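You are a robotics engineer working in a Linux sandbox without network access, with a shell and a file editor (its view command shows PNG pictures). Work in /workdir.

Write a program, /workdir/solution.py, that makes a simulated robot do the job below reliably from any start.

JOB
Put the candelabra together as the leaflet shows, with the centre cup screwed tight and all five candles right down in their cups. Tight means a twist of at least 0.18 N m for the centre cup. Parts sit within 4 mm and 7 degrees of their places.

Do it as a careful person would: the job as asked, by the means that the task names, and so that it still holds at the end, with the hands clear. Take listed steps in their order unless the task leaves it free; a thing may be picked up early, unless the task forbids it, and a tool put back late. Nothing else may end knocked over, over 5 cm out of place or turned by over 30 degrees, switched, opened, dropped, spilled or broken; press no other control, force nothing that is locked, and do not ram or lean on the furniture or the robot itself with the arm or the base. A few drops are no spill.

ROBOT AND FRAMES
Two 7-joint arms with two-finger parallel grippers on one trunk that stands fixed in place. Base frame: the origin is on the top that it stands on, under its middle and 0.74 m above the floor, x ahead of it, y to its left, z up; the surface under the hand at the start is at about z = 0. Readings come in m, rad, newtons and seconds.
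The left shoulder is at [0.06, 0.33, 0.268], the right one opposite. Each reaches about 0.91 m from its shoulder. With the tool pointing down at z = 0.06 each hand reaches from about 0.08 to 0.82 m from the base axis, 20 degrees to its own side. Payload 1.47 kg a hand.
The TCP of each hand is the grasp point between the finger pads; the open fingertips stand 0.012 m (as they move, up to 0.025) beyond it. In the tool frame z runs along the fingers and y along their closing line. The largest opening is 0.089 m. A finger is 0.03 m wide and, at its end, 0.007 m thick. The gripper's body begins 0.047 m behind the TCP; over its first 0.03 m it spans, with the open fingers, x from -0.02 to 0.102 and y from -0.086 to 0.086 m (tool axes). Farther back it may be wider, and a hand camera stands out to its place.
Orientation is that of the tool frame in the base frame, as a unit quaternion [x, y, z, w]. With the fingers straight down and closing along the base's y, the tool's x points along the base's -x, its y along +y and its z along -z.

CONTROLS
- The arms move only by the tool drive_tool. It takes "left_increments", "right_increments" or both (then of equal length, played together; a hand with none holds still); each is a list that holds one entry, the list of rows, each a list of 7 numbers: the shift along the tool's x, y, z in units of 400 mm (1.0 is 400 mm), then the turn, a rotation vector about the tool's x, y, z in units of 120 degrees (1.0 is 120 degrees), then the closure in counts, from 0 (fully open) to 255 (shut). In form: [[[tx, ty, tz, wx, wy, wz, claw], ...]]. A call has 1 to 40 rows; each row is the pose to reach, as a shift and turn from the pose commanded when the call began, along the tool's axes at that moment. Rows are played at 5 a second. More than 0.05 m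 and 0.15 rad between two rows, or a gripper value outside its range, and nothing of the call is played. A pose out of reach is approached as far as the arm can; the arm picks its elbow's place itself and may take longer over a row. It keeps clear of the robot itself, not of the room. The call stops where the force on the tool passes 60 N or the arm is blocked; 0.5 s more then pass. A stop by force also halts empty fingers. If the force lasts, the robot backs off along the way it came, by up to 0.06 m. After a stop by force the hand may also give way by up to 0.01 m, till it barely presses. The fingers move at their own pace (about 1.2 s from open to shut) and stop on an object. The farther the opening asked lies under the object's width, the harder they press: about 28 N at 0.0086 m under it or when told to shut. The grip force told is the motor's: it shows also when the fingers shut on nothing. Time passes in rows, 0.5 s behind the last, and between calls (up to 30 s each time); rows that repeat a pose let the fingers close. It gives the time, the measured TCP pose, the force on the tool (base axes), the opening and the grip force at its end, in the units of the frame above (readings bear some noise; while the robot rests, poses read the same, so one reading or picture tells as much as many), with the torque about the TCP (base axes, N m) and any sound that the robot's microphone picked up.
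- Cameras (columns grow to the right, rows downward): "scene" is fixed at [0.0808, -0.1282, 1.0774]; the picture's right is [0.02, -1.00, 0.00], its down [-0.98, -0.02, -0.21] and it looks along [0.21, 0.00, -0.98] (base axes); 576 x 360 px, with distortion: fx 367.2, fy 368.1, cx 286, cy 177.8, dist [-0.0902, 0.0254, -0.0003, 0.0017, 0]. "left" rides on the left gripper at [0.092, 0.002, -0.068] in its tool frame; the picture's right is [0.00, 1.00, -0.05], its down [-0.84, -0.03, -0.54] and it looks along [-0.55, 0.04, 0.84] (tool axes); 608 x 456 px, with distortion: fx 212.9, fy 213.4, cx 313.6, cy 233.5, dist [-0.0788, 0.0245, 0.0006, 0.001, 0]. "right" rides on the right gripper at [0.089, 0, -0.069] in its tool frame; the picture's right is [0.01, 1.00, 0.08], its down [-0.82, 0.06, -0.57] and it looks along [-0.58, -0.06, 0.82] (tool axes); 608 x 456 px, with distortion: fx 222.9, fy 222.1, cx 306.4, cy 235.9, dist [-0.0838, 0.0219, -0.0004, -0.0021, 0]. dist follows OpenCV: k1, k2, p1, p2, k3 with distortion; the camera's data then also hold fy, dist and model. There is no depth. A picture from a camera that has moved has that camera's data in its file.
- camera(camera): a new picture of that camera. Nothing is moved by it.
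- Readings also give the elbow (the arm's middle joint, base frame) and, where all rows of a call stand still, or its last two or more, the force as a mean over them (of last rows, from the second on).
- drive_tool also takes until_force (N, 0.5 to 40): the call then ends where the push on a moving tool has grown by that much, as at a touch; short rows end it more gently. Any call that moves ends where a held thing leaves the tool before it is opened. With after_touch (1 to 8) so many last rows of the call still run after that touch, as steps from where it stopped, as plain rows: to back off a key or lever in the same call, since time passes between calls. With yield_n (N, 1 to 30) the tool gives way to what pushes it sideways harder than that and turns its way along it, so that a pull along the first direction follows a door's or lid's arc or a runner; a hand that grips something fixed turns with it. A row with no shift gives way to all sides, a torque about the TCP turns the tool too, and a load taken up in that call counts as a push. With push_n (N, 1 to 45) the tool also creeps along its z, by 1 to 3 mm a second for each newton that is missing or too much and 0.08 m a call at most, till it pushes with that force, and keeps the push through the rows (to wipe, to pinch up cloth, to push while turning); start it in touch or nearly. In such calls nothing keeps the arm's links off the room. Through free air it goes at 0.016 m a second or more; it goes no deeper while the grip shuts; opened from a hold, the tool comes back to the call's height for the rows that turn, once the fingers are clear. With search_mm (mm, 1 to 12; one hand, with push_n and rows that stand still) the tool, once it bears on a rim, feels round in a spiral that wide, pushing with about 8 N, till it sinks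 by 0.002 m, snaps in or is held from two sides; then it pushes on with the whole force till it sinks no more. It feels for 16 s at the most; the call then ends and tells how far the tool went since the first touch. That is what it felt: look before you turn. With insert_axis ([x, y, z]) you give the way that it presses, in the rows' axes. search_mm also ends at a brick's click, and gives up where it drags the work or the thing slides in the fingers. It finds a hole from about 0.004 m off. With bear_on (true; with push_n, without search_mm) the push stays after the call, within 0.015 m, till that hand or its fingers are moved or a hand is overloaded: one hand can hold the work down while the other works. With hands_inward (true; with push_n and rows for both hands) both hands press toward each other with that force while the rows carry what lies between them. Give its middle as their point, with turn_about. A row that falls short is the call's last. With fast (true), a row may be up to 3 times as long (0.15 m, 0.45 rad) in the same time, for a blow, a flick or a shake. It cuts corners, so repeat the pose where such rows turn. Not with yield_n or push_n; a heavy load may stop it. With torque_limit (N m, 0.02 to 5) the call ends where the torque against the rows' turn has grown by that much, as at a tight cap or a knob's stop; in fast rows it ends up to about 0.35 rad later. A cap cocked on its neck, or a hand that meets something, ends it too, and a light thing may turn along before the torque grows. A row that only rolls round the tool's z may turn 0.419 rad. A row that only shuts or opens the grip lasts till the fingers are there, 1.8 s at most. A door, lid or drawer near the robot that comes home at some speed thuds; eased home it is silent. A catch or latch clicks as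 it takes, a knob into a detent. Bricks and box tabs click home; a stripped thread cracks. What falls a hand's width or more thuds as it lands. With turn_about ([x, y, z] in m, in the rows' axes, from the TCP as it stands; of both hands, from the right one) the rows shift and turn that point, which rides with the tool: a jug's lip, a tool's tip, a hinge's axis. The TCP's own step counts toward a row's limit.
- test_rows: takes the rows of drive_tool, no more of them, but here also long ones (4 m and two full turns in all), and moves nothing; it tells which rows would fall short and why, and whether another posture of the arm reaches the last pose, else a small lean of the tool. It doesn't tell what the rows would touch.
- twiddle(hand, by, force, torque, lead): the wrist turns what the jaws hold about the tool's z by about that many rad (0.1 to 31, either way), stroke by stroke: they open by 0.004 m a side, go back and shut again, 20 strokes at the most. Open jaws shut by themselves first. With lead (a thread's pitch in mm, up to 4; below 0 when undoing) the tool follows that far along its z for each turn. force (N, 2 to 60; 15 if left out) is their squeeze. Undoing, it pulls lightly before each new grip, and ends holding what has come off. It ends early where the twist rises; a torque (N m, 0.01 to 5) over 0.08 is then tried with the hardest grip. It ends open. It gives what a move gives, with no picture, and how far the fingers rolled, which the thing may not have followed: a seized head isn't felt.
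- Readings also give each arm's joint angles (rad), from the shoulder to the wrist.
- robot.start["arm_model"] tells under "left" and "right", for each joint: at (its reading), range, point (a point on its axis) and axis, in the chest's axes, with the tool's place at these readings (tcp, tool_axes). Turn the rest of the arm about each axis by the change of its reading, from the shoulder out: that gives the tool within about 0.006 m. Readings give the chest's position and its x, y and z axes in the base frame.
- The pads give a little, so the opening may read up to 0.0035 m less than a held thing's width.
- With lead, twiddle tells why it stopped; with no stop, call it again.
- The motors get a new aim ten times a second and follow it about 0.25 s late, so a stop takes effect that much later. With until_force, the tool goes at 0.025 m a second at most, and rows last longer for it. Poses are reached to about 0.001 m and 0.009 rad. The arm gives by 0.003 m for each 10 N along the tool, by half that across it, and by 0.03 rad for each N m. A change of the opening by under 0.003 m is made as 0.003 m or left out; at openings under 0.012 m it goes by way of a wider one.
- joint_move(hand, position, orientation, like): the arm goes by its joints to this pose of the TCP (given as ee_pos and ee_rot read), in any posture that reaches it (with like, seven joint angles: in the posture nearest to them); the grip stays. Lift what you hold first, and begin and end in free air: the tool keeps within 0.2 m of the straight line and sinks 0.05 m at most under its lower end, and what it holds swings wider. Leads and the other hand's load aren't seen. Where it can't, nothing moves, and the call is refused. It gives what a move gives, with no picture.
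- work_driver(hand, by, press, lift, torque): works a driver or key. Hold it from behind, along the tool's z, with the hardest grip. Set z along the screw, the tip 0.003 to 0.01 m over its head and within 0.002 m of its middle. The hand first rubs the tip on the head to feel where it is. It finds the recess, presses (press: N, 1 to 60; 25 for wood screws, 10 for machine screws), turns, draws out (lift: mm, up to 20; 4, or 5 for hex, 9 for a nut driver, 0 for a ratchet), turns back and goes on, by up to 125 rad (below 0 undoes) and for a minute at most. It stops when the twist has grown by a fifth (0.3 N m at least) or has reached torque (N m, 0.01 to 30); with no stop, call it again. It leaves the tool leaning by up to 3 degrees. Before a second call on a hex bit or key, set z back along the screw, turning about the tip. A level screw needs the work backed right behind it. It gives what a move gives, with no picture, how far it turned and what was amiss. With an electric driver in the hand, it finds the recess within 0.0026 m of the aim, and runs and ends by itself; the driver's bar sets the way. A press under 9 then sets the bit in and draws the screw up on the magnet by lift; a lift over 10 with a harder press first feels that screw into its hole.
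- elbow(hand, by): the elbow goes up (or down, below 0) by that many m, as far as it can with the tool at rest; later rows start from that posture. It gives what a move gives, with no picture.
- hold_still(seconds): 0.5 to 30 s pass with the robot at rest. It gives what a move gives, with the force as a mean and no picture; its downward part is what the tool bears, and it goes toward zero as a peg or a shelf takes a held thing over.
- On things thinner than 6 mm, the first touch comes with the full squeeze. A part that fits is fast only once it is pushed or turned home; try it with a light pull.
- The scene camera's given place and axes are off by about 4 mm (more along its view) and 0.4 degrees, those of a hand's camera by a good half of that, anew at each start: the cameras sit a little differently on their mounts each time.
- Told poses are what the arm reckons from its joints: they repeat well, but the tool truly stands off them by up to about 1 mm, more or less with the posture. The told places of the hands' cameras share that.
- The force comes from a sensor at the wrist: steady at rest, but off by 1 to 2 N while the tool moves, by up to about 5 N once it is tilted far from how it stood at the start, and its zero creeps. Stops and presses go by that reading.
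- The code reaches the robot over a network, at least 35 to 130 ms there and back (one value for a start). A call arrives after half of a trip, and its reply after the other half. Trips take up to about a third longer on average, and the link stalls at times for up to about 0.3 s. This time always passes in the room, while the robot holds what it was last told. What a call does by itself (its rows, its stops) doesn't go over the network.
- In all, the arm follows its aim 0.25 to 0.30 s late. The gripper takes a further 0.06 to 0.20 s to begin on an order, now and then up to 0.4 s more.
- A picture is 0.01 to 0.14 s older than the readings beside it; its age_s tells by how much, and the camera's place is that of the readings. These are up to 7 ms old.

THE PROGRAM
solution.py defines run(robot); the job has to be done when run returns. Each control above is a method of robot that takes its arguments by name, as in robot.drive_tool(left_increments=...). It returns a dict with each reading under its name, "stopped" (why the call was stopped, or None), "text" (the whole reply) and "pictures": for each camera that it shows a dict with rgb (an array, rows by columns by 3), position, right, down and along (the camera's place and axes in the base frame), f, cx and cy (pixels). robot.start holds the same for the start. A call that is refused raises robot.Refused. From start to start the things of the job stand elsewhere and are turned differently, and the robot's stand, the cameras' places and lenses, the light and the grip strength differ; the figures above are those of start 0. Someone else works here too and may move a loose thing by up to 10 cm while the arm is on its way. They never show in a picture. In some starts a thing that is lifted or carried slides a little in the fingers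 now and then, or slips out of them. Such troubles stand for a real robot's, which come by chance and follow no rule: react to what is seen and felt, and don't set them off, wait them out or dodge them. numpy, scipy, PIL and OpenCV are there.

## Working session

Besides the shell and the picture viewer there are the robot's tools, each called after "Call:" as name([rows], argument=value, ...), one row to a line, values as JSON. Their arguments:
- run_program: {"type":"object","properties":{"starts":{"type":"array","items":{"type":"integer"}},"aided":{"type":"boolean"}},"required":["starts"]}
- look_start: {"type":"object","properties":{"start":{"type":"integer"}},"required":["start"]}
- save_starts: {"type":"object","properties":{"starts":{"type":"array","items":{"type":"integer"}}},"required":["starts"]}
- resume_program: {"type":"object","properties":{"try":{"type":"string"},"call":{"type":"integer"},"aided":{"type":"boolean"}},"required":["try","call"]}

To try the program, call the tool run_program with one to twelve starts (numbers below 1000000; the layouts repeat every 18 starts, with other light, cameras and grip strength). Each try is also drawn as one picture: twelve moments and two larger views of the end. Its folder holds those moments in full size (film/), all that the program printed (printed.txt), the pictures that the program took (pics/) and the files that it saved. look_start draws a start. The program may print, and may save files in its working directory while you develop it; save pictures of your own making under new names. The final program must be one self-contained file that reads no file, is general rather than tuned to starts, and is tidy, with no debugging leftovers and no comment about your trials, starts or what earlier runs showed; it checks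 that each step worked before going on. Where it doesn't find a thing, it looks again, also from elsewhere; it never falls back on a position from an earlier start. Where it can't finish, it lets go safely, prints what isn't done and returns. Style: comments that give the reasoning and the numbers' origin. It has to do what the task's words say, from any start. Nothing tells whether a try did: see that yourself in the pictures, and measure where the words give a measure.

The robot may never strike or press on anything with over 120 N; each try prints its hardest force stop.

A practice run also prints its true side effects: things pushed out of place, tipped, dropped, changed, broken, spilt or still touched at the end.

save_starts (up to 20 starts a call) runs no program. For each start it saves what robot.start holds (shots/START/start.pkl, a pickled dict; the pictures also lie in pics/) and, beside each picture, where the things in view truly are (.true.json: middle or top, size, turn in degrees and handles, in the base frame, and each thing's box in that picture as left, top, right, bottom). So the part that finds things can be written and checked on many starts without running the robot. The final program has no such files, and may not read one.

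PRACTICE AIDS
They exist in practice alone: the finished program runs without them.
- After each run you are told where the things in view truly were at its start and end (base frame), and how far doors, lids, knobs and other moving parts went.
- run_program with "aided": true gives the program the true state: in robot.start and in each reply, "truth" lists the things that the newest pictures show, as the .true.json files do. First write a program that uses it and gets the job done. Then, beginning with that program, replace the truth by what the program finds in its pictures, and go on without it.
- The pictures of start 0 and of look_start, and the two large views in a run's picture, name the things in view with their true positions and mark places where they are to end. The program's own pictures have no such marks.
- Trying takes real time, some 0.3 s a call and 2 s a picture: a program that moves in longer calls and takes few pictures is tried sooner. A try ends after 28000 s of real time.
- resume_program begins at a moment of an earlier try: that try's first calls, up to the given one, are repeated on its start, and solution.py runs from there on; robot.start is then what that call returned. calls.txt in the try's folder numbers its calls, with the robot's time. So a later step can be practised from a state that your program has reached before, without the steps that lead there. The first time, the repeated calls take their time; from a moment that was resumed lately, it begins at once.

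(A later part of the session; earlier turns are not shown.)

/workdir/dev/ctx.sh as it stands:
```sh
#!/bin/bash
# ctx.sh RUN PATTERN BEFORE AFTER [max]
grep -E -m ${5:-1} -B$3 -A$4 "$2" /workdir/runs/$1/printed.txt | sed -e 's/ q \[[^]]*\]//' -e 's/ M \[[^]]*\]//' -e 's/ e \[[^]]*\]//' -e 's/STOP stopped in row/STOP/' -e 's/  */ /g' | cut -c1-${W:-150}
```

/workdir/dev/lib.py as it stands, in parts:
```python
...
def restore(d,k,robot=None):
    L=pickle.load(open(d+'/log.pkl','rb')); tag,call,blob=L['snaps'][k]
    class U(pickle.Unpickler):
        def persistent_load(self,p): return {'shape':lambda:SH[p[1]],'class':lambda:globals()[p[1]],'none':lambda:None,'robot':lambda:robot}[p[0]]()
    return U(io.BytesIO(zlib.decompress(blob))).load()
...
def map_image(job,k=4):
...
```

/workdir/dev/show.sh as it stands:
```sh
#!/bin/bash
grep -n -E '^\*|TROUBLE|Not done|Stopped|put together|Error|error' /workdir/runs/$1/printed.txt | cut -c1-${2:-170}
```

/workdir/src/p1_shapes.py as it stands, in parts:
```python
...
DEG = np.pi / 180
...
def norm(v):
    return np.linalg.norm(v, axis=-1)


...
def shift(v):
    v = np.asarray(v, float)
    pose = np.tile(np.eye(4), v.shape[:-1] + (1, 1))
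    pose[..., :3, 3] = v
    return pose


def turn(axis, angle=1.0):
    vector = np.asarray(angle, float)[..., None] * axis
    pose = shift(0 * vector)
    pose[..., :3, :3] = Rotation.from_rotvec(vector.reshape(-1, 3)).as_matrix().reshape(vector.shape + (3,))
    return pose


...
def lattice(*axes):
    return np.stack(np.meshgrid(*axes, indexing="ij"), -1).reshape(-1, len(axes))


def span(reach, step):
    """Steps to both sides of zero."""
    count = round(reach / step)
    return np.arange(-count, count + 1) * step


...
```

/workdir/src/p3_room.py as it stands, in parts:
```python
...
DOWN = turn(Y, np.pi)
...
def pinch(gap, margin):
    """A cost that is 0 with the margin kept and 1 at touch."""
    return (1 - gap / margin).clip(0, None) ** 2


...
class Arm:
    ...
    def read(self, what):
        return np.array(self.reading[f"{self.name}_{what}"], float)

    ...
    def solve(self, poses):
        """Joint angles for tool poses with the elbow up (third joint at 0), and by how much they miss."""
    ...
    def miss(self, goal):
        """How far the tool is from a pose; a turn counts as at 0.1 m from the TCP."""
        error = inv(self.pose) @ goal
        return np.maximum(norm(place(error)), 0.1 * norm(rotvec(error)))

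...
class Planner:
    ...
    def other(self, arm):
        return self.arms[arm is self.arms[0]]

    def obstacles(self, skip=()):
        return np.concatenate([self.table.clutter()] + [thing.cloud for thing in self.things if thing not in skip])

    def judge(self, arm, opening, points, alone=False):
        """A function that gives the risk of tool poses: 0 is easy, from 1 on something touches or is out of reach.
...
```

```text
                                                                                                                                                                                                                                                                                                                                                                                                                                                                                                                                                                                                                                                                                                                                                                                                                                                                                                                                                                                                                                                                                                                                                                                                                                                                                                                                                                                                                                                                                                                                                                                                                                                                                                                                                                                                                                                                                                                                                                                                                                        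                                                                                                                                                                                                                                                                                                                                                                                                                                                                                                                               
cpu 165 calls 507 views 114

start 12: the program ran to its end; ended at 992 s after 418 calls; force stops 0; side effects: none; picture: runs/023_start12/film.png
truly, at the start (base frame, m): long branch middle [0.626, 0.25, 0.018], turned -146.0 degrees; spacer bead middle [0.521, 0.395, 0.008], turned 9.0 degrees; short branch middle [0.415, -0.139, 0.018], turned -76.0 degrees; drip pan middle [0.245, 0.12, 0.002], turned 137.0 degrees; drip pan middle [0.482, 0.513, 0.002], turned -172.0 degrees; drip pan middle [0.589, 0.46, 0.002], turned 114.0 degrees; drip pan middle [0.396, 0.289, 0.002], turned 19.0 degrees; red candle middle [0.276, 0.016, 0.051], turned -144.0 degrees; red candle middle [0.233, -0.025, 0.051], turned 92.0 degrees; red candle middle [0.189, -0.066, 0.051], turned -163.0 degrees; red candle middle [0.296, -0.048, 0.051], turned -42.0 degrees; red candle middle [0.252, -0.089, 0.051], turned 98.0 degrees; centre cup middle [0.43, 0.011, 0.02], turned -134.0 degrees; candelabra foot middle [0.406, 0.147, 0.077], turned -70.0 degrees; candle holder block middle [0.253, -0.047, 0.009], turned -137.0 degrees; wax taper tin middle [0.454, -0.362, 0.063], turned -82.0 degrees
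truly, at the end (base frame, m): long branch middle [0.41, 0.152, 0.113], turned -74.0 degrees; spacer bead middle [0.41, 0.152, 0.118], turned -177.0 degrees; short branch middle [0.41, 0.151, 0.15], turned 15.0 degrees; drip pan middle [0.379, 0.263, 0.115], turned 175.0 degrees; drip pan middle [0.328, 0.129, 0.153], turned 91.0 degrees; drip pan middle [0.492, 0.174, 0.153], turned -28.0 degrees; drip pan middle [0.441, 0.041, 0.115], turned -145.0 degrees; red candle middle [0.441, 0.041, 0.164], turned 96.0 degrees; red candle middle [0.493, 0.174, 0.202], turned -2.0 degrees; red candle middle [0.411, 0.152, 0.222], turned -76.0 degrees; red candle middle [0.379, 0.263, 0.164], turned 155.0 degrees; red candle middle [0.328, 0.13, 0.202], turned 114.0 degrees; centre cup middle [0.41, 0.152, 0.168], turned -1.0 degrees; silver polish tin middle [0.363, -0.502, 0.048], turned -156.0 degrees; wax taper tin middle [0.454, -0.362, 0.063], turned -82.0 degrees
                                                                                                                                                                                                                                                                                                                                                                                                                                                                                                                                                                                                                                                                                                                                                                                                                                                                                                                                                                                                                                                                                                                                                                                                                                                                                                                                                                                                                                                                             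                                                                                                                                                                                                                                                                                                                                                                                                                                                                                                                                                                                                                                                                                                                                                                                                                                                                                                                                                                                                                                                                                           
cpu 141 calls 418 views 96

start 1: the program ran to its end; ended at 3292 s after 1596 calls; force stops 0; side effects: none; picture: runs/023_start1/film.png
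truly, at the start (base frame, m): long branch middle [0.406, 0.362, 0.012], turned 90.0 degrees; spacer bead middle [0.327, 0.246, 0.002], turned -15.0 degrees; short branch middle [0.521, -0.105, 0.012], turned 83.0 degrees; drip pan middle [0.141, 0.132, -0.004], turned 13.0 degrees; drip pan middle [0.255, 0.38, -0.004], turned -89.0 degrees; drip pan middle [0.143, 0.053, -0.004], turned -86.0 degrees; drip pan middle [0.473, 0.095, -0.004], turned -18.0 degrees; red candle middle [0.233, -0.109, 0.045], turned 75.0 degrees; red candle middle [0.248, -0.167, 0.045], turned 12.0 degrees; red candle middle [0.263, -0.225, 0.045], turned -95.0 degrees; red candle middle [0.299, -0.123, 0.045], turned -119.0 degrees; red candle middle [0.314, -0.181, 0.045], turned 124.0 degrees; centre cup middle [0.232, -0.018, 0.007], turned -87.0 degrees; leaflet middle [0.561, 0.416, 0.123], turned -83.0 degrees; candelabra foot middle [0.321, 0.108, 0.071], turned -84.0 degrees; candle holder block middle [0.277, -0.16, 0.003], turned -75.0 degrees
truly, at the end (base frame, m): long branch middle [0.322, 0.113, 0.106], turned -87.0 degrees; short branch middle [0.322, 0.113, 0.144], turned -177.0 degrees; drip pan middle [0.328, -0.003, 0.109], turned -15.0 degrees; drip pan middle [0.407, 0.117, 0.147], turned -41.0 degrees; drip pan middle [0.238, 0.108, 0.147], turned 96.0 degrees; drip pan middle [0.316, 0.228, 0.109], turned 27.0 degrees; red candle middle [0.513, 0.262, 0.001], turned -148.0 degrees; red candle middle [0.248, -0.167, 0.045], turned 12.0 degrees; red candle middle [0.263, -0.225, 0.045], turned -95.0 degrees; red candle middle [0.317, 0.228, 0.158], turned 88.0 degrees; red candle middle [0.314, -0.181, 0.045], turned 124.0 degrees; centre cup middle [0.322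, 0.113, 0.162], turned -21.0 degrees; leaflet middle [0.595, 0.417, 0.123], turned -75.0 degrees
                                                                                                                                                                                                                                                                                                                                                                                                                                                                                                                                                                                                                                                                                                                                                                                                                                                                                                                                                                                                                                                                                                                                                                                                                                                                                                                                                                                                                                                                                                                                                                                                                                                                                                                                                                                                                                                                                                                                                                                                                                                                                                                                                                                                                                                                                                                                                                                              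                                                                                                                                                                        
cpu 678 calls 1594 views 443

start 4: the program ran to its end; ended at 1119 s after 568 calls; force stops 0; side effects: none; picture: runs/023_start4/film.png
truly, at the start (base frame, m): long branch middle [0.546, 0.1, 0.02], turned 59.0 degrees; spacer bead middle [0.562, -0.118, 0.01], turned 119.0 degrees; short branch middle [0.322, -0.117, 0.02], turned -133.0 degrees; drip pan middle [0.519, 0.22, 0.005], turned 72.0 degrees; drip pan middle [0.279, 0.221, 0.005], turned -86.0 degrees; drip pan middle [0.667, 0.272, 0.005], turned -52.0 degrees; drip pan middle [0.548, 0.396, 0.005], turned -3.0 degrees; red candle middle [0.227, 0.103, 0.053], turned 32.0 degrees; red candle middle [0.181, 0.065, 0.053], turned -21.0 degrees; red candle middle [0.135, 0.027, 0.053], turned 121.0 degrees; red candle middle [0.242, 0.038, 0.053], turned -19.0 degrees; red candle middle [0.196, 0.0, 0.053], turned 37.0 degrees; centre cup middle [0.29, 0.125, 0.022], turned -122.0 degrees; candelabra foot middle [0.437, 0.132, 0.08], turned -97.0 degrees; candle holder block middle [0.2, 0.042, 0.011], turned -141.0 degrees; wax taper tin middle [0.326, -0.322, 0.065], turned -156.0 degrees
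truly, at the end (base frame, m): long branch middle [0.437, 0.133, 0.115], turned 84.0 degrees; spacer bead middle [0.437, 0.133, 0.121], turned 135.0 degrees; short branch middle [0.438, 0.133, 0.153], turned -6.0 degrees; drip pan middle [0.519, 0.22, 0.005], turned 72.0 degrees; drip pan middle [0.281, 0.232, 0.005], turned -83.0 degrees; drip pan middle [0.667, 0.272, 0.005], turned -52.0 degrees; drip pan middle [0.548, 0.396, 0.005], turned -3.0 degrees; red candle middle [0.227, 0.103, 0.053], turned 32.0 degrees; red candle middle [0.181, 0.065, 0.053], turned -21.0 degrees; red candle middle [0.134, 0.027, 0.053], turned 121.0 degrees; red candle middle [0.242, 0.038, 0.053], turned -19.0 degrees; red candle middle [0.196, 0.0, 0.053], turned 37.0 degrees; centre cup middle [0.273, 0.19, 0.016], turned 66.0 degrees; wax taper tin middle [0.326, -0.322, 0.065], turned -156.0 degrees; silver polish tin middle [0.184, -0.47, 0.05], turned -101.0 degrees; candelabra foot middle [0.437, 0.133, 0.08], turned -97.0 degrees
                                                                                                                                                                                                                                                                                                                                                                                                                                                                                                                                                                                                                                                                                                                                                                                                                                                                                                                                                                                                                                                                                                                                                                                                                                                                                                                                                                                                             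                                                                                                                                                                                                                                                                                                                                                                                                                                                                                                                                                                                                                                                                                                                                                                                                                                                                                                                                                                                                                                                                                                                                                          
cpu 261 calls 568 views 169

start 14: the program ran to its end; ended at 1459 s after 581 calls; force stops 0; side effects: none; picture: runs/023_start14/film.png
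truly, at the start (base frame, m): long branch middle [0.474, -0.023, 0.011], turned 75.0 degrees; spacer bead middle [0.215, -0.269, 0.001], turned -16.0 degrees; short branch middle [0.454, -0.392, 0.011], turned -175.0 degrees; drip pan middle [0.397, -0.063, -0.004], turned 129.0 degrees; drip pan middle [0.232, 0.029, -0.004], turned -65.0 degrees; drip pan middle [0.495, -0.249, -0.004], turned 151.0 degrees; drip pan middle [0.379, 0.143, -0.004], turned 90.0 degrees; red candle middle [0.217, -0.396, 0.044], turned -9.0 degrees; red candle middle [0.213, -0.456, 0.044], turned 168.0 degrees; red candle middle [0.208, -0.515, 0.044], turned -52.0 degrees; red candle middle [0.275, -0.43, 0.044], turned -19.0 degrees; red candle middle [0.27, -0.49, 0.044], turned -92.0 degrees; centre cup middle [0.191, -0.162, 0.007], turned 73.0 degrees; leaflet middle [0.699, -0.035, 0.123], turned -95.0 degrees; candelabra foot middle [0.369, -0.259, 0.071], turned -67.0 degrees; wadding tin middle [0.696, 0.292, 0.016], turned -58.0 degrees
truly, at the end (base frame, m): long branch middle [0.474, -0.023, 0.011], turned 75.0 degrees; spacer bead middle [0.215, -0.269, 0.001], turned -16.0 degrees; short branch middle [0.454, -0.392, 0.011], turned -175.0 degrees; drip pan middle [0.397, -0.063, -0.004], turned 129.0 degrees; drip pan middle [0.232, 0.029, -0.004], turned -65.0 degrees; drip pan middle [0.495, -0.249, -0.004], turned 151.0 degrees; drip pan middle [0.379, 0.143, -0.004], turned 90.0 degrees; red candle middle [0.217, -0.396, 0.044], turned -9.0 degrees; red candle middle [0.213, -0.456, 0.044], turned 168.0 degrees; red candle middle [0.208, -0.515, 0.044], turned -52.0 degrees; red candle middle [0.275, -0.43, 0.044], turned -19.0 degrees; red candle middle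 [0.27, -0.49, 0.044], turned -92.0 degrees; centre cup middle [0.191, -0.162, 0.007], turned 73.0 degrees; candelabra foot middle [0.369, -0.259, 0.071], turned -67.0 degrees; candle holder block middle [0.243, -0.458, 0.002], turned -95.0 degrees
                                                                                                                                                                                                                                                                                                                                                                                                                                                                                                                                                                                                                                                                                                                                                                                                                                                                                                                                                                                                                                                                                                                                                                                                                                                                                                                                                                                                                                                                                                                                                                                                                                                                                                                                                                                                                                                                                                                                                                                                                                                                                                                                                                                                                                       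                                                                                                                                                                                                                                                                                                                                
cpu 573 calls 581 views 179

start 15: the program ran to its end; ended at 1756 s after 809 calls; force stops 0; side effects: cand cup was dropped, not set down; cand long was dropped, not set down; cand pan was dropped, not set down; picture: runs/023_start15/film.png
truly, at the start (base frame, m): long branch middle [0.585, 0.228, 0.012], turned -129.0 degrees; spacer bead middle [0.271, 0.312, 0.002], turned -80.0 degrees; short branch middle [0.331, -0.186, 0.012], turned 111.0 degrees; drip pan middle [0.412, 0.258, -0.003], turned -40.0 degrees; drip pan middle [0.559, 0.407, -0.003], turned -20.0 degrees; drip pan middle [0.39, -0.044, -0.003], turned 8.0 degrees; drip pan middle [0.384, 0.396, -0.003], turned 111.0 degrees; red candle middle [0.195, 0.007, 0.045], turned -156.0 degrees; red candle middle [0.152, -0.035, 0.045], turned -108.0 degrees; red candle middle [0.108, -0.077, 0.045], turned 28.0 degrees; red candle middle [0.215, -0.057, 0.045], turned -50.0 degrees; red candle middle [0.172, -0.099, 0.045], turned -96.0 degrees; centre cup middle [0.246, 0.115, 0.014], turned -109.0 degrees; candelabra foot middle [0.375, 0.105, 0.072], turned -120.0 degrees; leaflet middle [0.728, 0.128, 0.124], turned -135.0 degrees; candle holder block middle [0.172, -0.056, 0.003], turned -136.0 degrees
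truly, at the end (base frame, m): long branch middle [0.376, 0.103, 0.107], turned -31.0 degrees; spacer bead middle [0.375, 0.103, 0.113], turned 1.0 degrees; short branch middle [0.376, 0.103, 0.145], turned 58.0 degrees; drip pan middle [0.277, 0.162, 0.109], turned 41.0 degrees; drip pan middle [0.422, 0.175, 0.147], turned -96.0 degrees; drip pan middle [0.475, 0.045, 0.11], turned 134.0 degrees; drip pan middle [0.33, 0.031, 0.147], turned 169.0 degrees; red candle middle [0.474, 0.045, 0.158], turned -121.0 degrees; red candle middle [0.33, 0.032, 0.196], turned -92.0 degrees; red candle middle [0.376, 0.103, 0.216], turned -121.0 degrees; red candle middle [0.277, 0.162, 0.158], turned 9.0 degrees; red candle middle [0.421, 0.175, 0.196], turned 51.0 degrees; centre cup middle [0.376, 0.103, 0.163], turned -150.0 degrees; wax taper tin middle [0.341, -0.406, 0.057], turned -175.0 degrees; silver polish tin middle [0.319, -0.526, 0.042], turned -75.0 degrees
                                                                                                                                                                                                                                                                                                                                                                                                                                                                                                                                                                                                                                                                                                                                                                                                                                                                                                                                                                                                                                                                                                                                                                                                                                                                                                                                                                                                                                                                           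                                                                                                                                                                                                                                                                                                                                                                                                                                                                                                                                                                                                                                                                                                                                                                                                                                                                                                                                                                                                                                                                                            
cpu 289 calls 809 views 204

start 16: the program ran to its end; ended at 975 s after 417 calls; force stops 0; side effects: none; picture: runs/023_start16/film.png
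truly, at the start (base frame, m): long branch middle [0.436, 0.071, 0.013], turned -84.0 degrees; spacer bead middle [0.145, 0.071, 0.003], turned -62.0 degrees; short branch middle [0.639, -0.224, 0.013], turned -62.0 degrees; drip pan middle [0.345, 0.179, -0.002], turned -158.0 degrees; drip pan middle [0.341, 0.002, -0.002], turned 99.0 degrees; drip pan middle [0.477, -0.143, -0.002], turned -8.0 degrees; drip pan middle [0.237, 0.012, -0.002], turned -37.0 degrees; red candle middle [0.266, -0.335, 0.046], turned -88.0 degrees; red candle middle [0.269, -0.395, 0.046], turned -103.0 degrees; red candle middle [0.272, -0.455, 0.046], turned -46.0 degrees; red candle middle [0.328, -0.362, 0.046], turned 26.0 degrees; red candle middle [0.331, -0.422, 0.046], turned 109.0 degrees; centre cup middle [0.394, -0.273, 0.015], turned -112.0 degrees; leaflet middle [0.589, 0.142, 0.125], turned -84.0 degrees; candelabra foot middle [0.339, -0.154, 0.073], turned -35.0 degrees; candle holder block middle [0.299, -0.393, 0.004], turned -87.0 degrees
truly, at the end (base frame, m): long branch middle [0.392, -0.085, 0.013], turned -172.0 degrees; spacer bead middle [0.145, 0.071, 0.003], turned -62.0 degrees; short branch middle [0.639, -0.224, 0.013], turned -62.0 degrees; drip pan middle [0.345, 0.179, -0.002], turned -158.0 degrees; drip pan middle [0.441, 0.043, -0.002], turned 155.0 degrees; drip pan middle [0.477, -0.143, -0.002], turned -8.0 degrees; drip pan middle [0.237, 0.012, -0.002], turned -37.0 degrees; red candle middle [0.266, -0.335, 0.046], turned -88.0 degrees; red candle middle [0.269, -0.395, 0.046], turned -103.0 degrees; red candle middle [0.272, -0.455, 0.046], turned -46.0 degrees; red candle middle [0.328, -0.362, 0.046], turned 26.0 degrees;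 red candle middle [0.331, -0.422, 0.046], turned 109.0 degrees; centre cup middle [0.394, -0.273, 0.015], turned -112.0 degrees; candle holder block middle [0.299, -0.393, 0.004], turned -87.0 degrees; leaflet middle [0.594, 0.146, 0.125], turned -82.0 degrees
                                                                                                                                                                                                                                                                                                                                                                                                                                                                                                                                                                                                                                                                                                                                                                                                                                                                                                                                                                                                                                                                                                                                                                                                                                                                                                                                                                                                                                                                                                                                                                                                                                                                                                                                                                                                                                                                                                                                                                                                                                                                                                                                                                                                                          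                                                                                                                                                                                                                                                                                                                                             
cpu 256 calls 417 views 148

start 17: the program ran to its end; ended at 1483 s after 716 calls; force stops 0; side effects: cand knop on the floor; cand long was dropped, not set down; cand knop was dropped, not set down; picture: runs/023_start17/film.png
truly, at the start (base frame, m): long branch middle [0.671, 0.184, 0.013], turned -125.0 degrees; spacer bead middle [0.313, 0.277, 0.003], turned 80.0 degrees; short branch middle [0.399, -0.106, 0.013], turned -151.0 degrees; drip pan middle [0.565, 0.366, -0.003], turned 16.0 degrees; drip pan middle [0.548, 0.264, -0.003], turned 94.0 degrees; drip pan middle [0.68, 0.379, -0.003], turned 43.0 degrees; drip pan middle [0.372, 0.21, -0.003], turned -117.0 degrees; red candle middle [0.264, 0.011, 0.046], turned -29.0 degrees; red candle middle [0.216, -0.025, 0.046], turned -160.0 degrees; red candle middle [0.167, -0.06, 0.046], turned -15.0 degrees; red candle middle [0.275, -0.056, 0.046], turned -118.0 degrees; red candle middle [0.227, -0.091, 0.046], turned -110.0 degrees; centre cup middle [0.33, 0.028, 0.009], turned 139.0 degrees; candelabra foot middle [0.445, 0.13, 0.072], turned -85.0 degrees; candle holder block middle [0.233, -0.049, 0.004], turned -144.0 degrees; leaflet middle [0.821, 0.111, 0.124], turned -130.0 degrees
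truly, at the end (base frame, m): long branch middle [0.445, 0.13, 0.108], turned 95.0 degrees; short branch middle [0.399, -0.106, 0.013], turned -151.0 degrees; drip pan middle [0.565, 0.366, -0.003], turned 16.0 degrees; drip pan middle [0.569, 0.256, -0.003], turned 102.0 degrees; drip pan middle [0.68, 0.379, -0.003], turned 43.0 degrees; drip pan middle [0.336, 0.224, -0.003], turned -115.0 degrees; red candle middle [0.264, 0.011, 0.046], turned -29.0 degrees; red candle middle [0.216, -0.025, 0.046], turned -160.0 degrees; red candle middle [0.167, -0.06, 0.046], turned -15.0 degrees; red candle middle [0.275, -0.056, 0.046], turned -118.0 degrees; red candle middle [0.227, -0.091, 0.046], turned -110.0 degrees; centre cup middle [0.18, 0.121, 0.015], turned 31.0 degrees; wax taper tin middle [0.363, -0.419, 0.058], turned -98.0 degrees; silver polish tin middle [0.238, -0.451, 0.043], turned -179.0 degrees
                                                                                                                                                                                                                                                                                                                                                                                                                                                                                                                                                                                                                                                                                                                                                                                                                                                                                                                                                                                                                                                                                                                                                                                                                                                                                                                                                                                                                                                                                                                              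                                                                                                                                                                                                                                                                                                                                                                                                                                                                                                                                                                                                                                                                                                                                                                                                                                                                                                                                                                                                                                         
cpu 268 calls 716 views 216

start 18: the program ran to its end; ended at 2205 s after 1052 calls; force stops 0; side effects: none; picture: runs/023_start18/film.png
truly, at the start (base frame, m): long branch middle [0.542, -0.089, 0.021], turned -79.0 degrees; spacer bead middle [0.355, -0.292, 0.011], turned 14.0 degrees; short branch middle [0.596, -0.434, 0.021], turned 168.0 degrees; drip pan middle [0.24, 0.102, 0.005], turned -178.0 degrees; drip pan middle [0.284, -0.046, 0.005], turned 91.0 degrees; drip pan middle [0.232, -0.263, 0.005], turned 28.0 degrees; drip pan middle [0.223, 0.01, 0.005], turned 157.0 degrees; red candle middle [0.269, -0.376, 0.054], turned -132.0 degrees; red candle middle [0.278, -0.436, 0.054], turned -47.0 degrees; red candle middle [0.287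, -0.495, 0.054], turned -4.0 degrees; red candle middle [0.333, -0.397, 0.054], turned -71.0 degrees; red candle middle [0.342, -0.456, 0.054], turned -164.0 degrees; centre cup middle [0.399, 0.139, 0.016], turned -124.0 degrees; candle holder block middle [0.307, -0.431, 0.012], turned -81.0 degrees; candelabra foot middle [0.37, -0.183, 0.08], turned -91.0 degrees; leaflet middle [0.684, 0.095, 0.132], turned -91.0 degrees
truly, at the end (base frame, m): long branch middle [0.368, -0.185, 0.116], turned -1.0 degrees; spacer bead middle [0.368, -0.185, 0.121], turned 57.0 degrees; short branch middle [0.368, -0.185, 0.153], turned -91.0 degrees; drip pan middle [0.366, -0.27, 0.156], turned -130.0 degrees; drip pan middle [0.252, -0.184, 0.118], turned -20.0 degrees; drip pan middle [0.483, -0.186, 0.118], turned 98.0 degrees; drip pan middle [0.37, -0.099, 0.156], turned 156.0 degrees; red candle middle [0.252, -0.185, 0.167], turned -109.0 degrees; red candle middle [0.369, -0.1, 0.205], turned -72.0 degrees; red candle middle [0.369, -0.184, 0.225], turned 39.0 degrees; red candle middle [0.484, -0.186, 0.167], turned -42.0 degrees; red candle middle [0.367, -0.269, 0.205], turned -120.0 degrees; centre cup middle [0.368, -0.185, 0.171], turned 60.0 degrees; candle holder block middle [0.307, -0.431, 0.012], turned -81.0 degrees
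                                                                                                                                                                                                                                                                                                                                                                                                                                                                                                                                                                                                                                                                                                                                                                                                                                                                                                                                                                                                                                                                                                                                                                                                                                                                                                                                                                                                                                                                                                                                                                                                                                                                                                                                                                                                                                                                                                                                                                                                                                                                                                                                                                                                                                                                                                                                                                                                                                                                                                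                                                                      
cpu 378 calls 1049 views 266

start 26: the program ran to its end; ended at 1261 s after 657 calls; force stops 0; side effects: none; picture: runs/023_start26/film.png
truly, at the start (base frame, m): long branch middle [0.477, 0.19, 0.016], turned -95.0 degrees; spacer bead middle [0.077, -0.06, 0.006], turned 62.0 degrees; short branch middle [0.571, -0.275, 0.016], turned 130.0 degrees; drip pan middle [0.188, -0.052, 0.001], turned 19.0 degrees; drip pan middle [0.358, -0.038, 0.001], turned -116.0 degrees; drip pan middle [0.607, -0.137, 0.001], turned -104.0 degrees; drip pan middle [0.358, 0.117, 0.001], turned -112.0 degrees; red candle middle [0.253, -0.29, 0.049], turned 27.0 degrees; red candle middle [0.226, -0.344, 0.049], turned 67.0 degrees; red candle middle [0.199, -0.398, 0.049], turned -75.0 degrees; red candle middle [0.293, -0.344, 0.049], turned -72.0 degrees; red candle middle [0.266, -0.398, 0.049], turned -26.0 degrees; centre cup middle [0.433, -0.279, 0.012], turned 59.0 degrees; candelabra foot middle [0.387, -0.156, 0.076], turned -135.0 degrees; candle holder block middle [0.253, -0.357, 0.007], turned -117.0 degrees; leaflet middle [0.666, 0.158, 0.128], turned -84.0 degrees
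truly, at the end (base frame, m): long branch middle [0.477, 0.19, 0.016], turned -95.0 degrees; spacer bead middle [0.077, -0.06, 0.006], turned 62.0 degrees; short branch middle [0.571, -0.275, 0.016], turned 130.0 degrees; drip pan middle [0.188, -0.052, 0.001], turned 19.0 degrees; drip pan middle [0.358, -0.038, 0.001], turned -116.0 degrees; drip pan middle [0.607, -0.137, 0.001], turned -104.0 degrees; drip pan middle [0.358, 0.117, 0.001], turned -112.0 degrees; red candle middle [0.253, -0.29, 0.049], turned 27.0 degrees; red candle middle [0.226, -0.344, 0.049], turned 67.0 degrees; red candle middle [0.199, -0.398, 0.049], turned -75.0 degrees; red candle middle [0.293, -0.344, 0.049], turned -72.0 degrees; red candle middle [0.266, -0.398, 0.049], turned -26.0 degrees; centre cup middle [0.306, -0.443, 0.013], turned -92.0 degrees; leaflet middle [0.666, 0.158, 0.128], turned -84.0 degrees; wadding tin middle [0.667, 0.443, 0.021], turned -84.0 degrees
                                                                                                                                                                                                                                                                                                                                                                                                                                                                                                                                                                                                                                                                                                                                                                                                                                                                                                                                                                                                                                                                                                                                                                                                                                                                                                                                                                                                                                                                            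                                                                                                                                                                                                                                                                                                                                                                                                                                                                                                                                                                                                                                                                                                                                                                                                                                                                                                                                                                                                                                                                                           
cpu 311 calls 649 views 227
```

```bash
cd /workdir; for s in 3 14; do echo "#### $s"; dev/show.sh 023_start$s 150 | grep -v -E 'candidates|sight_post|track foot' | cut -d: -f2- | sed -n '3,26p'; done
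```

```text
#### 3
  TROUBLE no free way for the right hand [snap 2]
  TROUBLE no free way for the right hand [snap 3]
  TROUBLE no free way for the right hand [snap 4]
* find foot err [-2.  -1.8 -4. ] yaw -29.0 tilt 0.0/0 (1.0s)
* calibrate left [-1.05  1.32 -6.6 ] [ 0.21  0.25 -0.49] right [-0.66  0.96 -0.39] [-0.08 -0.17  0.1 ] level -1.2 foot err [-0.2  0.1 -0.2] yaw 0.7
* identify centre cup 0.57 err [ 0.5 -0.4  0.3] tilt 0.0/0 (3.5s)
* find long branch err [ 0.  -0.2  0.3] yaw 1.0 tilt 0.0/0; short branch err [-1.  -1.5  0.3] yaw -0.2 tilt 0.0/0; drip pan err [-0.  -1.   0.3] t
* rehearse [0.44, 0.43, 0.11, 0.91, 10.96, 0.12, 0.11, 0.14, 0.89, 0.34, 0.73, 0.26, 0.29] (12.4s)
* rehearse [0.44, 0.24, 0.11, 0.47, 10.78, 0.05, 0.11, 0.14, 0.89, 0.34, 0.73, 0.26, 0.29] (12.3s)
* ==== set_aside drip pan after call 94 [snap 5]
* plan #4 drip pan left hold 0 slant -32 cost 1.79 from [ 0.17 -0.29 -0.  ]/0 to [ 0.34 -0.04 -0.  ]/0 final False (1.9s)
* track drip pan 0.82 err [-1.3 -0.8  0.3] tilt 0.0/0 (0.0s)
* sight_held drip pan agree 0.63 moved [-1.1  0.2  0.1] [ 0.2 -0.5 -0. ] err [0.9 2.3 0.8] tilt 0.6/0 (0.1s)
* ==== advance long branch after call 111 [snap 6]
  TROUBLE no room on the table [snap 7]
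* ==== recover long branch after call 111 [snap 8]
* identify long branch 0.66 err [-0.3 -0.7  0.3] yaw 0.3 tilt 0.0/0 (3.5s)
* find long branch err [-0.3 -0.7  0.3] yaw 0.3 tilt 0.0/0 (8.7s)
* ==== advance long branch after call 143 [snap 9]
  TROUBLE no room on the table [snap 10]
* ==== recover long branch after call 143 [snap 11]
* identify long branch 0.65 err [-0.1 -0.8  0.3] yaw 0.2 tilt 0.0/0 (3.4s)
* find long branch err [-0.1 -0.8  0.3] yaw 0.2 tilt 0.0/0 (7.8s)
* ==== advance long branch after call 169 [snap 12]
#### 14
  TROUBLE no free way for the right hand [snap 2]
  TROUBLE no free way for the right hand [snap 3]
  TROUBLE no free way for the right hand [snap 4]
  TROUBLE no free way for the right hand [snap 5]
  TROUBLE no free way for the right hand [snap 6]
  TROUBLE no free way for the right hand [snap 7]
  TROUBLE no free way for the right hand [snap 8]
* find foot err [-2.1 -0.5  5. ] yaw -23.0 tilt 0.0/0 (1.0s)
* calibrate left [ 0.67  2.55 -1.26] [ 0.26  0.15 -0.2 ] right [-1.67  0.57 -3.1 ] [-0.02 -0.12 -0.32] level -9.7 foot err [-1.   0.3  0.3] yaw -0.
* identify centre cup 0.45 err [0.1 0.1 0.3] tilt 90.0/90 (6.2s)
* find long branch err [-1.   0.3  0.8] yaw -0.4 tilt 0.0/0; short branch err [1.  0.4 0.8] yaw 0.8 tilt 0.0/0; drip pan err [-0.5  1.  -0.2] tilt
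* rehearse [0.14, 0.22, 0.37, 0.36, 0.24, 0.13, 0.17, 0.16, 0.44, 0.72, 1.28, 0.31, 0.32] (13.3s)
* rehearse [0.14, 0.95, 0.16, 0.36, 0.3, 0.13, 0.17, 0.16, 0.44, 0.66, 1.28, 0.31, 0.32] (12.9s)
* ==== set_aside centre cup after call 91 [snap 9]
* plan #3 centre cup right hold 0 slant 62 cost 2.46 from [ 0.18 -0.18  0.01]/90 to [ 0.3   0.08 -0.01]/0 final False (10.0s)
  TROUBLE no free way for the right hand [snap 10]
* ==== recover centre cup after call 92 [snap 11]
  TROUBLE no free way for the right hand [snap 12]
  TROUBLE no free way for the right hand [snap 13]
* identify centre cup 0.00 err [ 238.8 -210.1    6.8] tilt 0.0/90 (4.2s)
  TROUBLE no free way for the right hand [snap 14]
  TROUBLE no free way for the right hand [snap 15]
  TROUBLE no free way for the right hand [snap 16]
* identify centre cup 0.06 err [ 319.6 -207.8    5.8] tilt 180.0/90 (9.6s)
```

```bash
cd /workdir && cat > /tmp/t.py <<'EOF'
exec(open('/workdir/dev/lib.py').read())
job,loc=restore('runs/023_start14',10)
im=map_image(job,5)
sc=cv2.imread('runs/023_start14/film/'+sorted(os.listdir('runs/023_start14/film'))[2]); sc=cv2.resize(sc,(im.shape[1],int(sc.shape[0]*im.shape[1]/sc.shape[1])))
cv2.imwrite('/tmp/a.png',np.vstack([im[100:650],sc]))
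arm=loc['arm']; print(arm.pose,loc['goal'],arm.read('joint angles'),arm.solve(loc['goal'][None]))
print(job.judge(arm,arm.opening,job.obstacles())(loc['goal'][None]),job.judge(arm,arm.opening,job.obstacles(),alone=True)(loc['goal'][None]))
EOF
python3 /tmp/t.py; dev/show.sh 023_start14 150 | cut -d: -f2- | sed -n '/recover/,$p' | grep -v 'no free' | head -30
```

```text
[[ 0.88 -0.48 -0.   -0.1 ]
 [-0.48 -0.88 -0.   -0.61]
 [ 0.    0.   -1.    0.62]
 [ 0.    0.    0.    1.  ]] [[ 0.25  0.96 -0.14  0.21]
 [ 0.85 -0.29 -0.45 -0.11]
 [-0.47  0.   -0.88  0.07]
 [ 0.    0.    0.    1.  ]] [-2.02  0.11 -0.1   0.59  0.02  2.44 -1.61] (array([[ 1.06, -0.01,  0.  ,  2.53, -0.11,  1.1 , -0.14]]), array([0.]))
[24.54] [0.2]
* ==== recover centre cup after call 92 [snap 11]
* track foot 0.60 err [-0.5  0.3  0.3] yaw -0.6 tilt 0.0/0 (0.1s)
* candidates centre cup [0.36, 0.23, 0.22, 0.24] (3.5s)
* identify centre cup 0.00 err [ 238.8 -210.1    6.8] tilt 0.0/90 (4.2s)
* identify centre cup 0.06 err [ 319.6 -207.8    5.8] tilt 180.0/90 (9.6s)
* identify centre cup 0.00 err [-60.  426.9   6.8] tilt 0.0/90 (15.4s)
* identify centre cup 0.00 err [ -61.5 -114.     6.8] tilt 0.0/90 (0.6s)
* candidates centre cup [0.23, 0.23, 0.22, 0.19] (4.9s)
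* identify centre cup 0.45 err [-0.1 -0.   0.3] tilt 90.0/90 (7.6s)
* find centre cup err [-0.1 -0.   0.3] tilt 90.0/90 (13.0s)
* ==== set_aside centre cup after call 175 [snap 36]
* plan #3 centre cup right hold 0 slant 62 cost 2.69 from [ 0.18 -0.18  0.01]/90 to [ 0.3   0.08 -0.01]/0 final False (9.3s)
* ==== recover centre cup after call 176 [snap 38]
* track foot 0.62 err [-0.6  0.3  0.3] yaw -0.6 tilt 0.0/0 (0.1s)
* candidates centre cup [0.22, 0.23, 0.2, 0.21] (3.2s)
* identify centre cup 0.00 err [-60.  426.9   6.8] tilt 0.0/90 (10.2s)
* identify centre cup 0.00 err [ -61.5 -114.     6.8] tilt 0.0/90 (0.5s)
* identify centre cup 0.44 err [-0.3  0.3  0.3] tilt 90.0/90 (6.2s)
* find centre cup err [-0.3  0.3  0.3] tilt 90.0/90 (20.4s)
* ==== set_aside centre cup after call 208 [snap 47]
* plan #3 centre cup right hold 0 slant 62 cost 2.74 from [ 0.18 -0.18  0.01]/90 to [ 0.34  0.   -0.01]/0 final False (9.0s)
* ==== recover centre cup after call 209 [snap 49]
* track foot 0.60 err [-0.7  0.2  0.3] yaw -0.6 tilt 0.0/0 (0.1s)
* candidates centre cup [0.39, 0.24, 0.22, 0.22] (3.6s)
* identify centre cup 0.00 err [ 238.8 -212.2    6.8] tilt 0.0/90 (2.9s)
* identify centre cup 0.00 err [-60.  426.9   6.8] tilt 0.0/90 (15.1s)
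* identify centre cup 0.00 err [ 315.2 -204.6    6.8] tilt 0.0/90 (9.5s)
* identify centre cup 0.45 err [0.2 0.  0.3] tilt 90.0/90 (5.9s)
* find centre cup err [0.2 0.  0.3] tilt 90.0/90 (37.4s)
* ==== set_aside centre cup after call 254 [snap 61]
```

View /tmp/a.png

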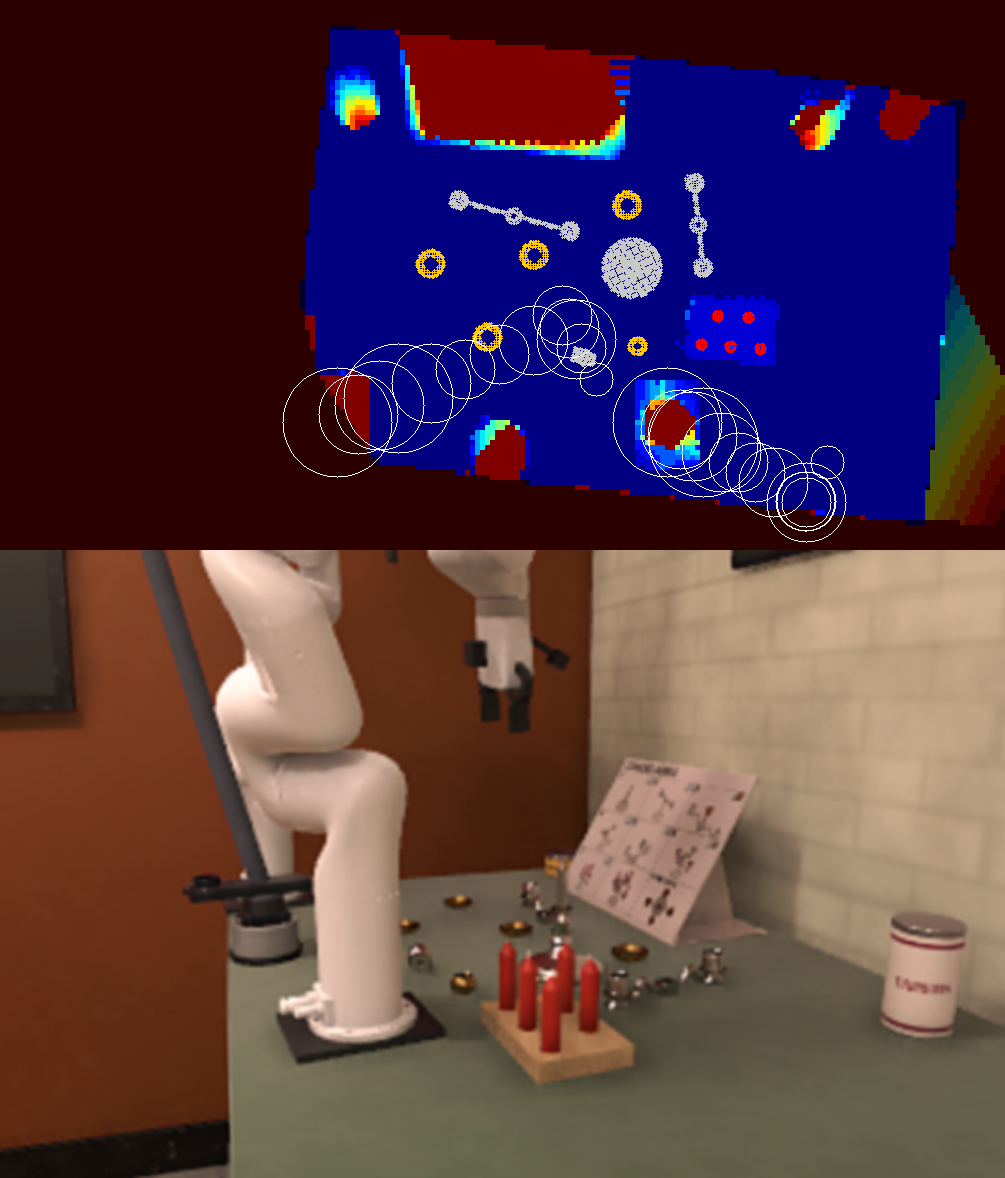

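```bash
cd /workdir && cat > /tmp/t.py <<'EOF'
exec(open('/workdir/dev/lib.py').read())
self,loc=restore('runs/023_start14',10)
a=loc['arm']; goal=loc['goal']
ways = [np.linspace(*a.solve(shift(rise * Z) @ np.array([a.pose, goal]))[0], 6) for rise in (0, 0.15)]
print(ways[0][[0,-1]],ways[1][[0,-1]])
busy=a.balls(np.concatenate(ways)).reshape(-1, 4); arm=self.other(a)
def crowding(angles):
    balls = arm.balls(angles)[:, 2:, None]
    return pinch((norm(balls[..., :3] - busy[:, :3]) - balls[..., 3] - busy[:, 3]).min((1, 2)), 0.25)
now = crowding(arm.read("joint angles")[None])[0]
outward = np.sign(arm.shoulder[1]) * np.arange(-40, 121, 20) * DEG
L=lattice(outward, (0.23, 0.32), (0.34, 0.48, 0.62), span(1.6, 1.6)); bearing, radius, height, roll = L.T
spots = (shift(arm.shoulder * (1, 1, 0)) @ turn(Z, bearing) @ shift(np.c_[radius, 0 * radius, height]) @ turn(Z, np.pi + roll) @ DOWN)
crowded, risk = crowding(arm.solve(spots)[0]), self.judge(arm, arm.opening, self.obstacles())(spots)
cost = crowded + risk + 0.3 * height + 0.1 * arm.miss(spots)
print(now)
for i in np.argsort(cost)[:6]: print(L[i],crowded[i],risk[i])
print(self.table.edges)
EOF
python3 /tmp/t.py; W=220 dev/ctx.sh 023_start14 'snap 10' 12 1; grep -n -B3 -m1 'snap 0' runs/023_start14/printed.txt | cut -c1-250
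```

```text
[[-2.09  0.11  0.    0.59  0.    2.44 -1.6 ]
 [ 1.06 -0.01  0.    2.53 -0.11  1.1  -0.14]] [[-2.09  0.08  0.    0.52  0.    2.4  -1.6 ]
 [ 1.07 -0.27  0.    2.31 -0.1   1.58 -0.18]]
2.1670253241143413
[-0.7   0.32  0.62 -1.6 ] 0.22129947793252824 1.2853021873321764
[-0.7   0.32  0.62  1.6 ] 0.2213116461353034 1.2895373897025038
[-0.7   0.32  0.62  0.  ] 0.22129741931407249 1.2904781104377652
[-0.35  0.32  0.62 -1.6 ] 0.1121082695578435 2.7713499074868735
[-0.35  0.32  0.62  1.6 ] 0.1118738125690206 2.7767319331309244
[-0.35  0.32  0.62  0.  ] 0.11180907925332434 2.778706807076966
[[-0.99  0.13 -0.05]
 [-0.14 -0.99 -0.85]
 [-0.12 -0.99 -0.85]
 [-0.07 -1.   -0.87]
 [-0.1  -1.   -0.85]
 [ 0.99 -0.14 -0.83]
 [-0.   -1.   -0.91]
 [ 0.97 -0.26 -0.9 ]
 [-1.    0.   -0.14]
 [ 1.   -0.   -0.85]
 [-0.22  0.97 -0.32]
 [ 0.99 -0.1  -0.81]
 [ 0.99 -0.11 -0.82]
 [-0.99  0.11 -0.05]
 [-0.99  0.1  -0.06]
 [-0.71  0.71 -0.19]
 [-0.54  0.84 -0.22]
 [ 0.    1.   -0.4 ]
 [ 0.1   1.   -0.43]
 [ 0.12  0.99 -0.44]
 [ 0.12  0.99 -0.44]]
 [87] travel<look_at<<genexpr> l [ 194.4 -169.3 349.6] yaw -29.9 lean 0.2 F [0.7 0.5 0.4] op 88.8 t 189.7 
 [88] travel<look_at<<genexpr> l [ 194.1 -169.3 122.4] yaw -29.9 lean 0.1 F [-0.2 0.3 0.6] op 88.8 t 191.3 
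 [89] look 30 left
 [90] travel<look_at<<genexpr> l [ 203. -160.2 106.9] yaw 30.0 lean 20.0 F [0.3 1.4 0. ] op 88.8 t 193.1 
 [91] look 31 left
* identify centre cup 0.45 err [0.1 0.1 0.3] tilt 90.0/90 (6.2s)
* find long branch err [-1. 0.3 0.8] yaw -0.4 tilt 0.0/0; short branch err [1. 0.4 0.8] yaw 0.8 tilt 0.0/0; drip pan err [-0.5 1. -0.2] tilt 0.0/0; drip pan err [ 0.5 0. -0.2] tilt 0.0/0; drip pan err [-2. 0. -0.2] tilt 
* rehearse [0.14, 0.22, 0.37, 0.36, 0.24, 0.13, 0.17, 0.16, 0.44, 0.72, 1.28, 0.31, 0.32] (13.3s)
* rehearse [0.14, 0.95, 0.16, 0.36, 0.3, 0.13, 0.17, 0.16, 0.44, 0.66, 1.28, 0.31, 0.32] (12.9s)
* ==== set_aside centre cup after call 91 [snap 9]
* plan #3 centre cup right hold 0 slant 62 cost 2.46 from [ 0.18 -0.18 0.01]/90 to [ 0.3 0.08 -0.01]/0 final False (10.0s)
 [92] open_to<take<pick r [ -99.4 -607.8 619.6] yaw 151.6 lean 0.1 F [-0.1 0.9 0.4] op 49.1 t 225.8 
 TROUBLE no free way for the right hand [snap 10]
* ==== recover centre cup after call 92 [snap 11]
10-  [10] look 4 right
11-    [11] travel<look_round<take_stock r [ 103.6 -728.4  349.2] e [ 0.5 -0.2 -0.1] yaw 109.8 lean 0.1 F [-0.2  0.2  0.1] M [-0.02 -0.04  0.  ] op 88.8 q [-1.5 -0.3  0.   2.   0.   1.4 -0.2] t 21.4  
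12-  [12] look 5 right
13:  TROUBLE no free way for the right hand [snap 0]
```

```bash
cd /workdir && python3 - <<'EOF'
import cv2,glob,numpy as np
ims=[cv2.resize(cv2.imread(sorted(glob.glob(f'runs/023_start{s}/film/*'))[0]),(400,300)) for s in (2,3,6,12,1,4,14,15,16,17,18,26)]
cv2.imwrite('/tmp/a.png',np.vstack([np.hstack(ims[i:i+4]) for i in (0,4,8)]))
EOF
for s in 16 26; do echo "#### $s"; dev/show.sh 023_start$s 140 | grep -v -E 'sight_post|track foot|no free way' | cut -d: -f2- | sed -n '/rehearse/,$p' | head -34; done
```

```text
#### 16
* rehearse [0.41, 0.17, 0.16, 0.19, 0.1, 0.06, 0.17, 0.16, 0.16, 0.19, 0.36, 0.31, 0.32] (15.4s)
* rehearse [0.41, 0.17, 0.16, 0.34, 0.14, 0.06, 0.17, 0.16, 0.16, 0.19, 0.28, 0.31, 0.32] (15.4s)
* ==== advance long branch after call 93 [snap 2]
* plan #0 long branch left hold 0 slant 0 cost 0.60 from [ 0.44  0.07 -0.01]/0 to [ 0.34 -0.15  0.09]/0 final True (2.0s)
* track long branch 0.65 err [-0.2 -0.2  1.1] yaw 0.2 tilt 0.0/0 (0.1s)
* DROP long branch [ 0.42 -0.05  0.35] foot [ 0.34 -0.15  0.07]
  TROUBLE the long branch slipped out of the left hand [snap 3]
* ==== recover long branch after call 106 [snap 4]
* has_strayed drip pan err [104.   -9.    0.1] tilt 0.0/0 (0.1s)
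* candidates long branch [0.55, 0.19, 0.18, 0.13] (4.8s)
* identify long branch 0.65 err [-0.  -0.2  1.1] yaw 0.1 tilt 0.0/0 (3.7s)
* candidates drip pan [0.78, 0.61] (0.3s)
* identify drip pan 0.92 err [-0.3 -0.5  0.1] tilt 0.0/0 (1.9s)
* find long branch err [-0.  -0.2  1.1] yaw 0.1 tilt 0.0/0; drip pan err [-0.3 -0.5  0.1] tilt 0.0/0 (11.1s)
* ==== advance long branch after call 136 [snap 5]
* plan #0 long branch left hold 0 slant 0 cost 1.34 from [ 0.39 -0.09 -0.01]/0 to [ 0.34 -0.15  0.09]/0 final True (1.5s)
* track long branch 0.69 err [-0.5  0.   1.1] yaw 0.1 tilt 0.0/0 (0.2s)
  TROUBLE the left hand met something on its way to the long branch [snap 6]
* ==== recover long branch after call 141 [snap 7]
* candidates long branch [0.53, 0.22, 0.2, 0.19] (4.2s)
* identify long branch 0.65 err [0.1 0.  1.1] yaw 0.1 tilt 0.0/0 (3.7s)
* find long branch err [0.1 0.  1.1] yaw 0.1 tilt 0.0/0 (8.2s)
* ==== advance long branch after call 163 [snap 8]
* plan #0 long branch left hold 0 slant 0 cost 1.40 from [ 0.39 -0.08 -0.01]/0 to [ 0.34 -0.15  0.09]/0 final True (1.5s)
* track long branch 0.75 err [ 0.1 -0.2  1.1] yaw 0.2 tilt 0.0/0 (0.2s)
  TROUBLE the left hand met something on its way to the long branch [snap 9]
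* ==== recover long branch after call 167 [snap 10]
* candidates long branch [0.55, 0.2, 0.13, 0.13] (3.8s)
* identify long branch 0.67 err [-0.2 -0.3  1.1] yaw 0.1 tilt 0.0/0 (3.4s)
* find long branch err [-0.2 -0.3  1.1] yaw 0.1 tilt 0.0/0 (7.4s)
* ==== advance long branch after call 190 [snap 11]
* plan #0 long branch left hold 0 slant 0 cost 1.69 from [ 0.39 -0.09 -0.01]/0 to [ 0.34 -0.15  0.09]/0 final True (1.5s)
* track long branch 0.69 err [-0.6 -0.1  1.1] yaw 0.1 tilt 0.0/0 (0.1s)
  TROUBLE the left hand met something on its way to the long branch [snap 12]
#### 26
* rehearse [0.06, 0.31, 0.08, 1.39, 0.2, 0.11, 0.11, 0.11, 0.17, 0.18, 0.4, 0.26, 0.36] (13.4s)
* rehearse [0.06, 0.31, 0.08, 1.39, 0.15, 0.11, 0.11, 0.11, 0.19, 0.18, 0.4, 0.27, 0.36] (13.7s)
* ==== set_aside centre cup after call 93 [snap 0]
* plan #3 centre cup left hold 0 slant 62 cost 1.35 from [ 0.42 -0.3   0.01]/90 to [ 0.38  0.04 -0.  ]/0 final False (2.1s)
* track centre cup 0.45 err [0.2 0.5 0.5] tilt 90.0/90 (0.1s)
* DROP centre cup [ 0.43 -0.28  0.27] foot [ 0.39 -0.16  0.08]
  TROUBLE the centre cup slipped out of the left hand [snap 1]
* ==== recover centre cup after call 102 [snap 2]
* candidates centre cup [0.27, 0.32, 0.17, 0.17] (3.0s)
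* identify centre cup 0.32 err [-172.7  713.8   24.6] tilt 7.5/79 (2.8s)
* find centre cup err [-172.7  713.8   24.6] tilt 7.5/79 (6.0s)
* ==== set_aside centre cup after call 126 [snap 3]
* plan #3 centre cup right hold 0 slant 52 cost 2.44 from [0.13 0.27 0.01]/8 to [ 0.22  0.08 -0.  ]/0 final False (2.0s)
* track centre cup 0.25 err [-167.5  710.9   24.6] tilt 7.5/79 (0.1s)
  TROUBLE the centre cup is not where it was [snap 4]
* ==== recover centre cup after call 130 [snap 5]
* candidates centre cup [0.25, 0.22, 0.2, 0.19] (2.0s)
* identify centre cup 0.27 err [-95.3  74.9  -2.9] tilt 86.8/79 (7.0s)
* identify centre cup 0.00 err [-178.   729.5   -0.5] tilt 90.0/79 (0.4s)
* identify centre cup 0.15 err [261.5 794.4  -0.5] tilt 90.0/79 (7.2s)
* identify centre cup 0.00 err [-176.5  719.     6. ] tilt 0.0/79 (0.4s)
* candidates centre cup [0.2, 0.17, 0.18, 0.16] (6.6s)
* identify centre cup 0.00 err [-187.   719.    -0.5] tilt 90.0/79 (0.4s)
* identify centre cup 0.37 err [-166.1  718.1    9.1] tilt 35.9/79 (6.6s)
* find centre cup err [-166.1  718.1    9.1] tilt 35.9/79 (14.3s)
* ==== set_aside centre cup after call 220 [snap 6]
* plan #3 centre cup right hold 0 slant -12 cost 1.67 from [0.13 0.28 0.  ]/36 to [ 0.22  0.08 -0.  ]/0 final False (1.6s)
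* track centre cup 0.09 err [-157.9  734.7    9.1] tilt 35.9/79 (0.1s)
  TROUBLE the centre cup is not where it was [snap 7]
* ==== recover centre cup after call 224 [snap 8]
* candidates centre cup [0.29, 0.26, 0.2, 0.2] (2.2s)
* identify centre cup 0.00 err [-180.3  164.4   -0.5] tilt 90.0/79 (0.5s)
* identify centre cup 0.10 err [-95.8  66.5  -0.5] tilt 90.0/79 (6.2s)
* identify centre cup 0.19 err [-184.   172.    -0.5] tilt 90.0/79 (6.1s)
```

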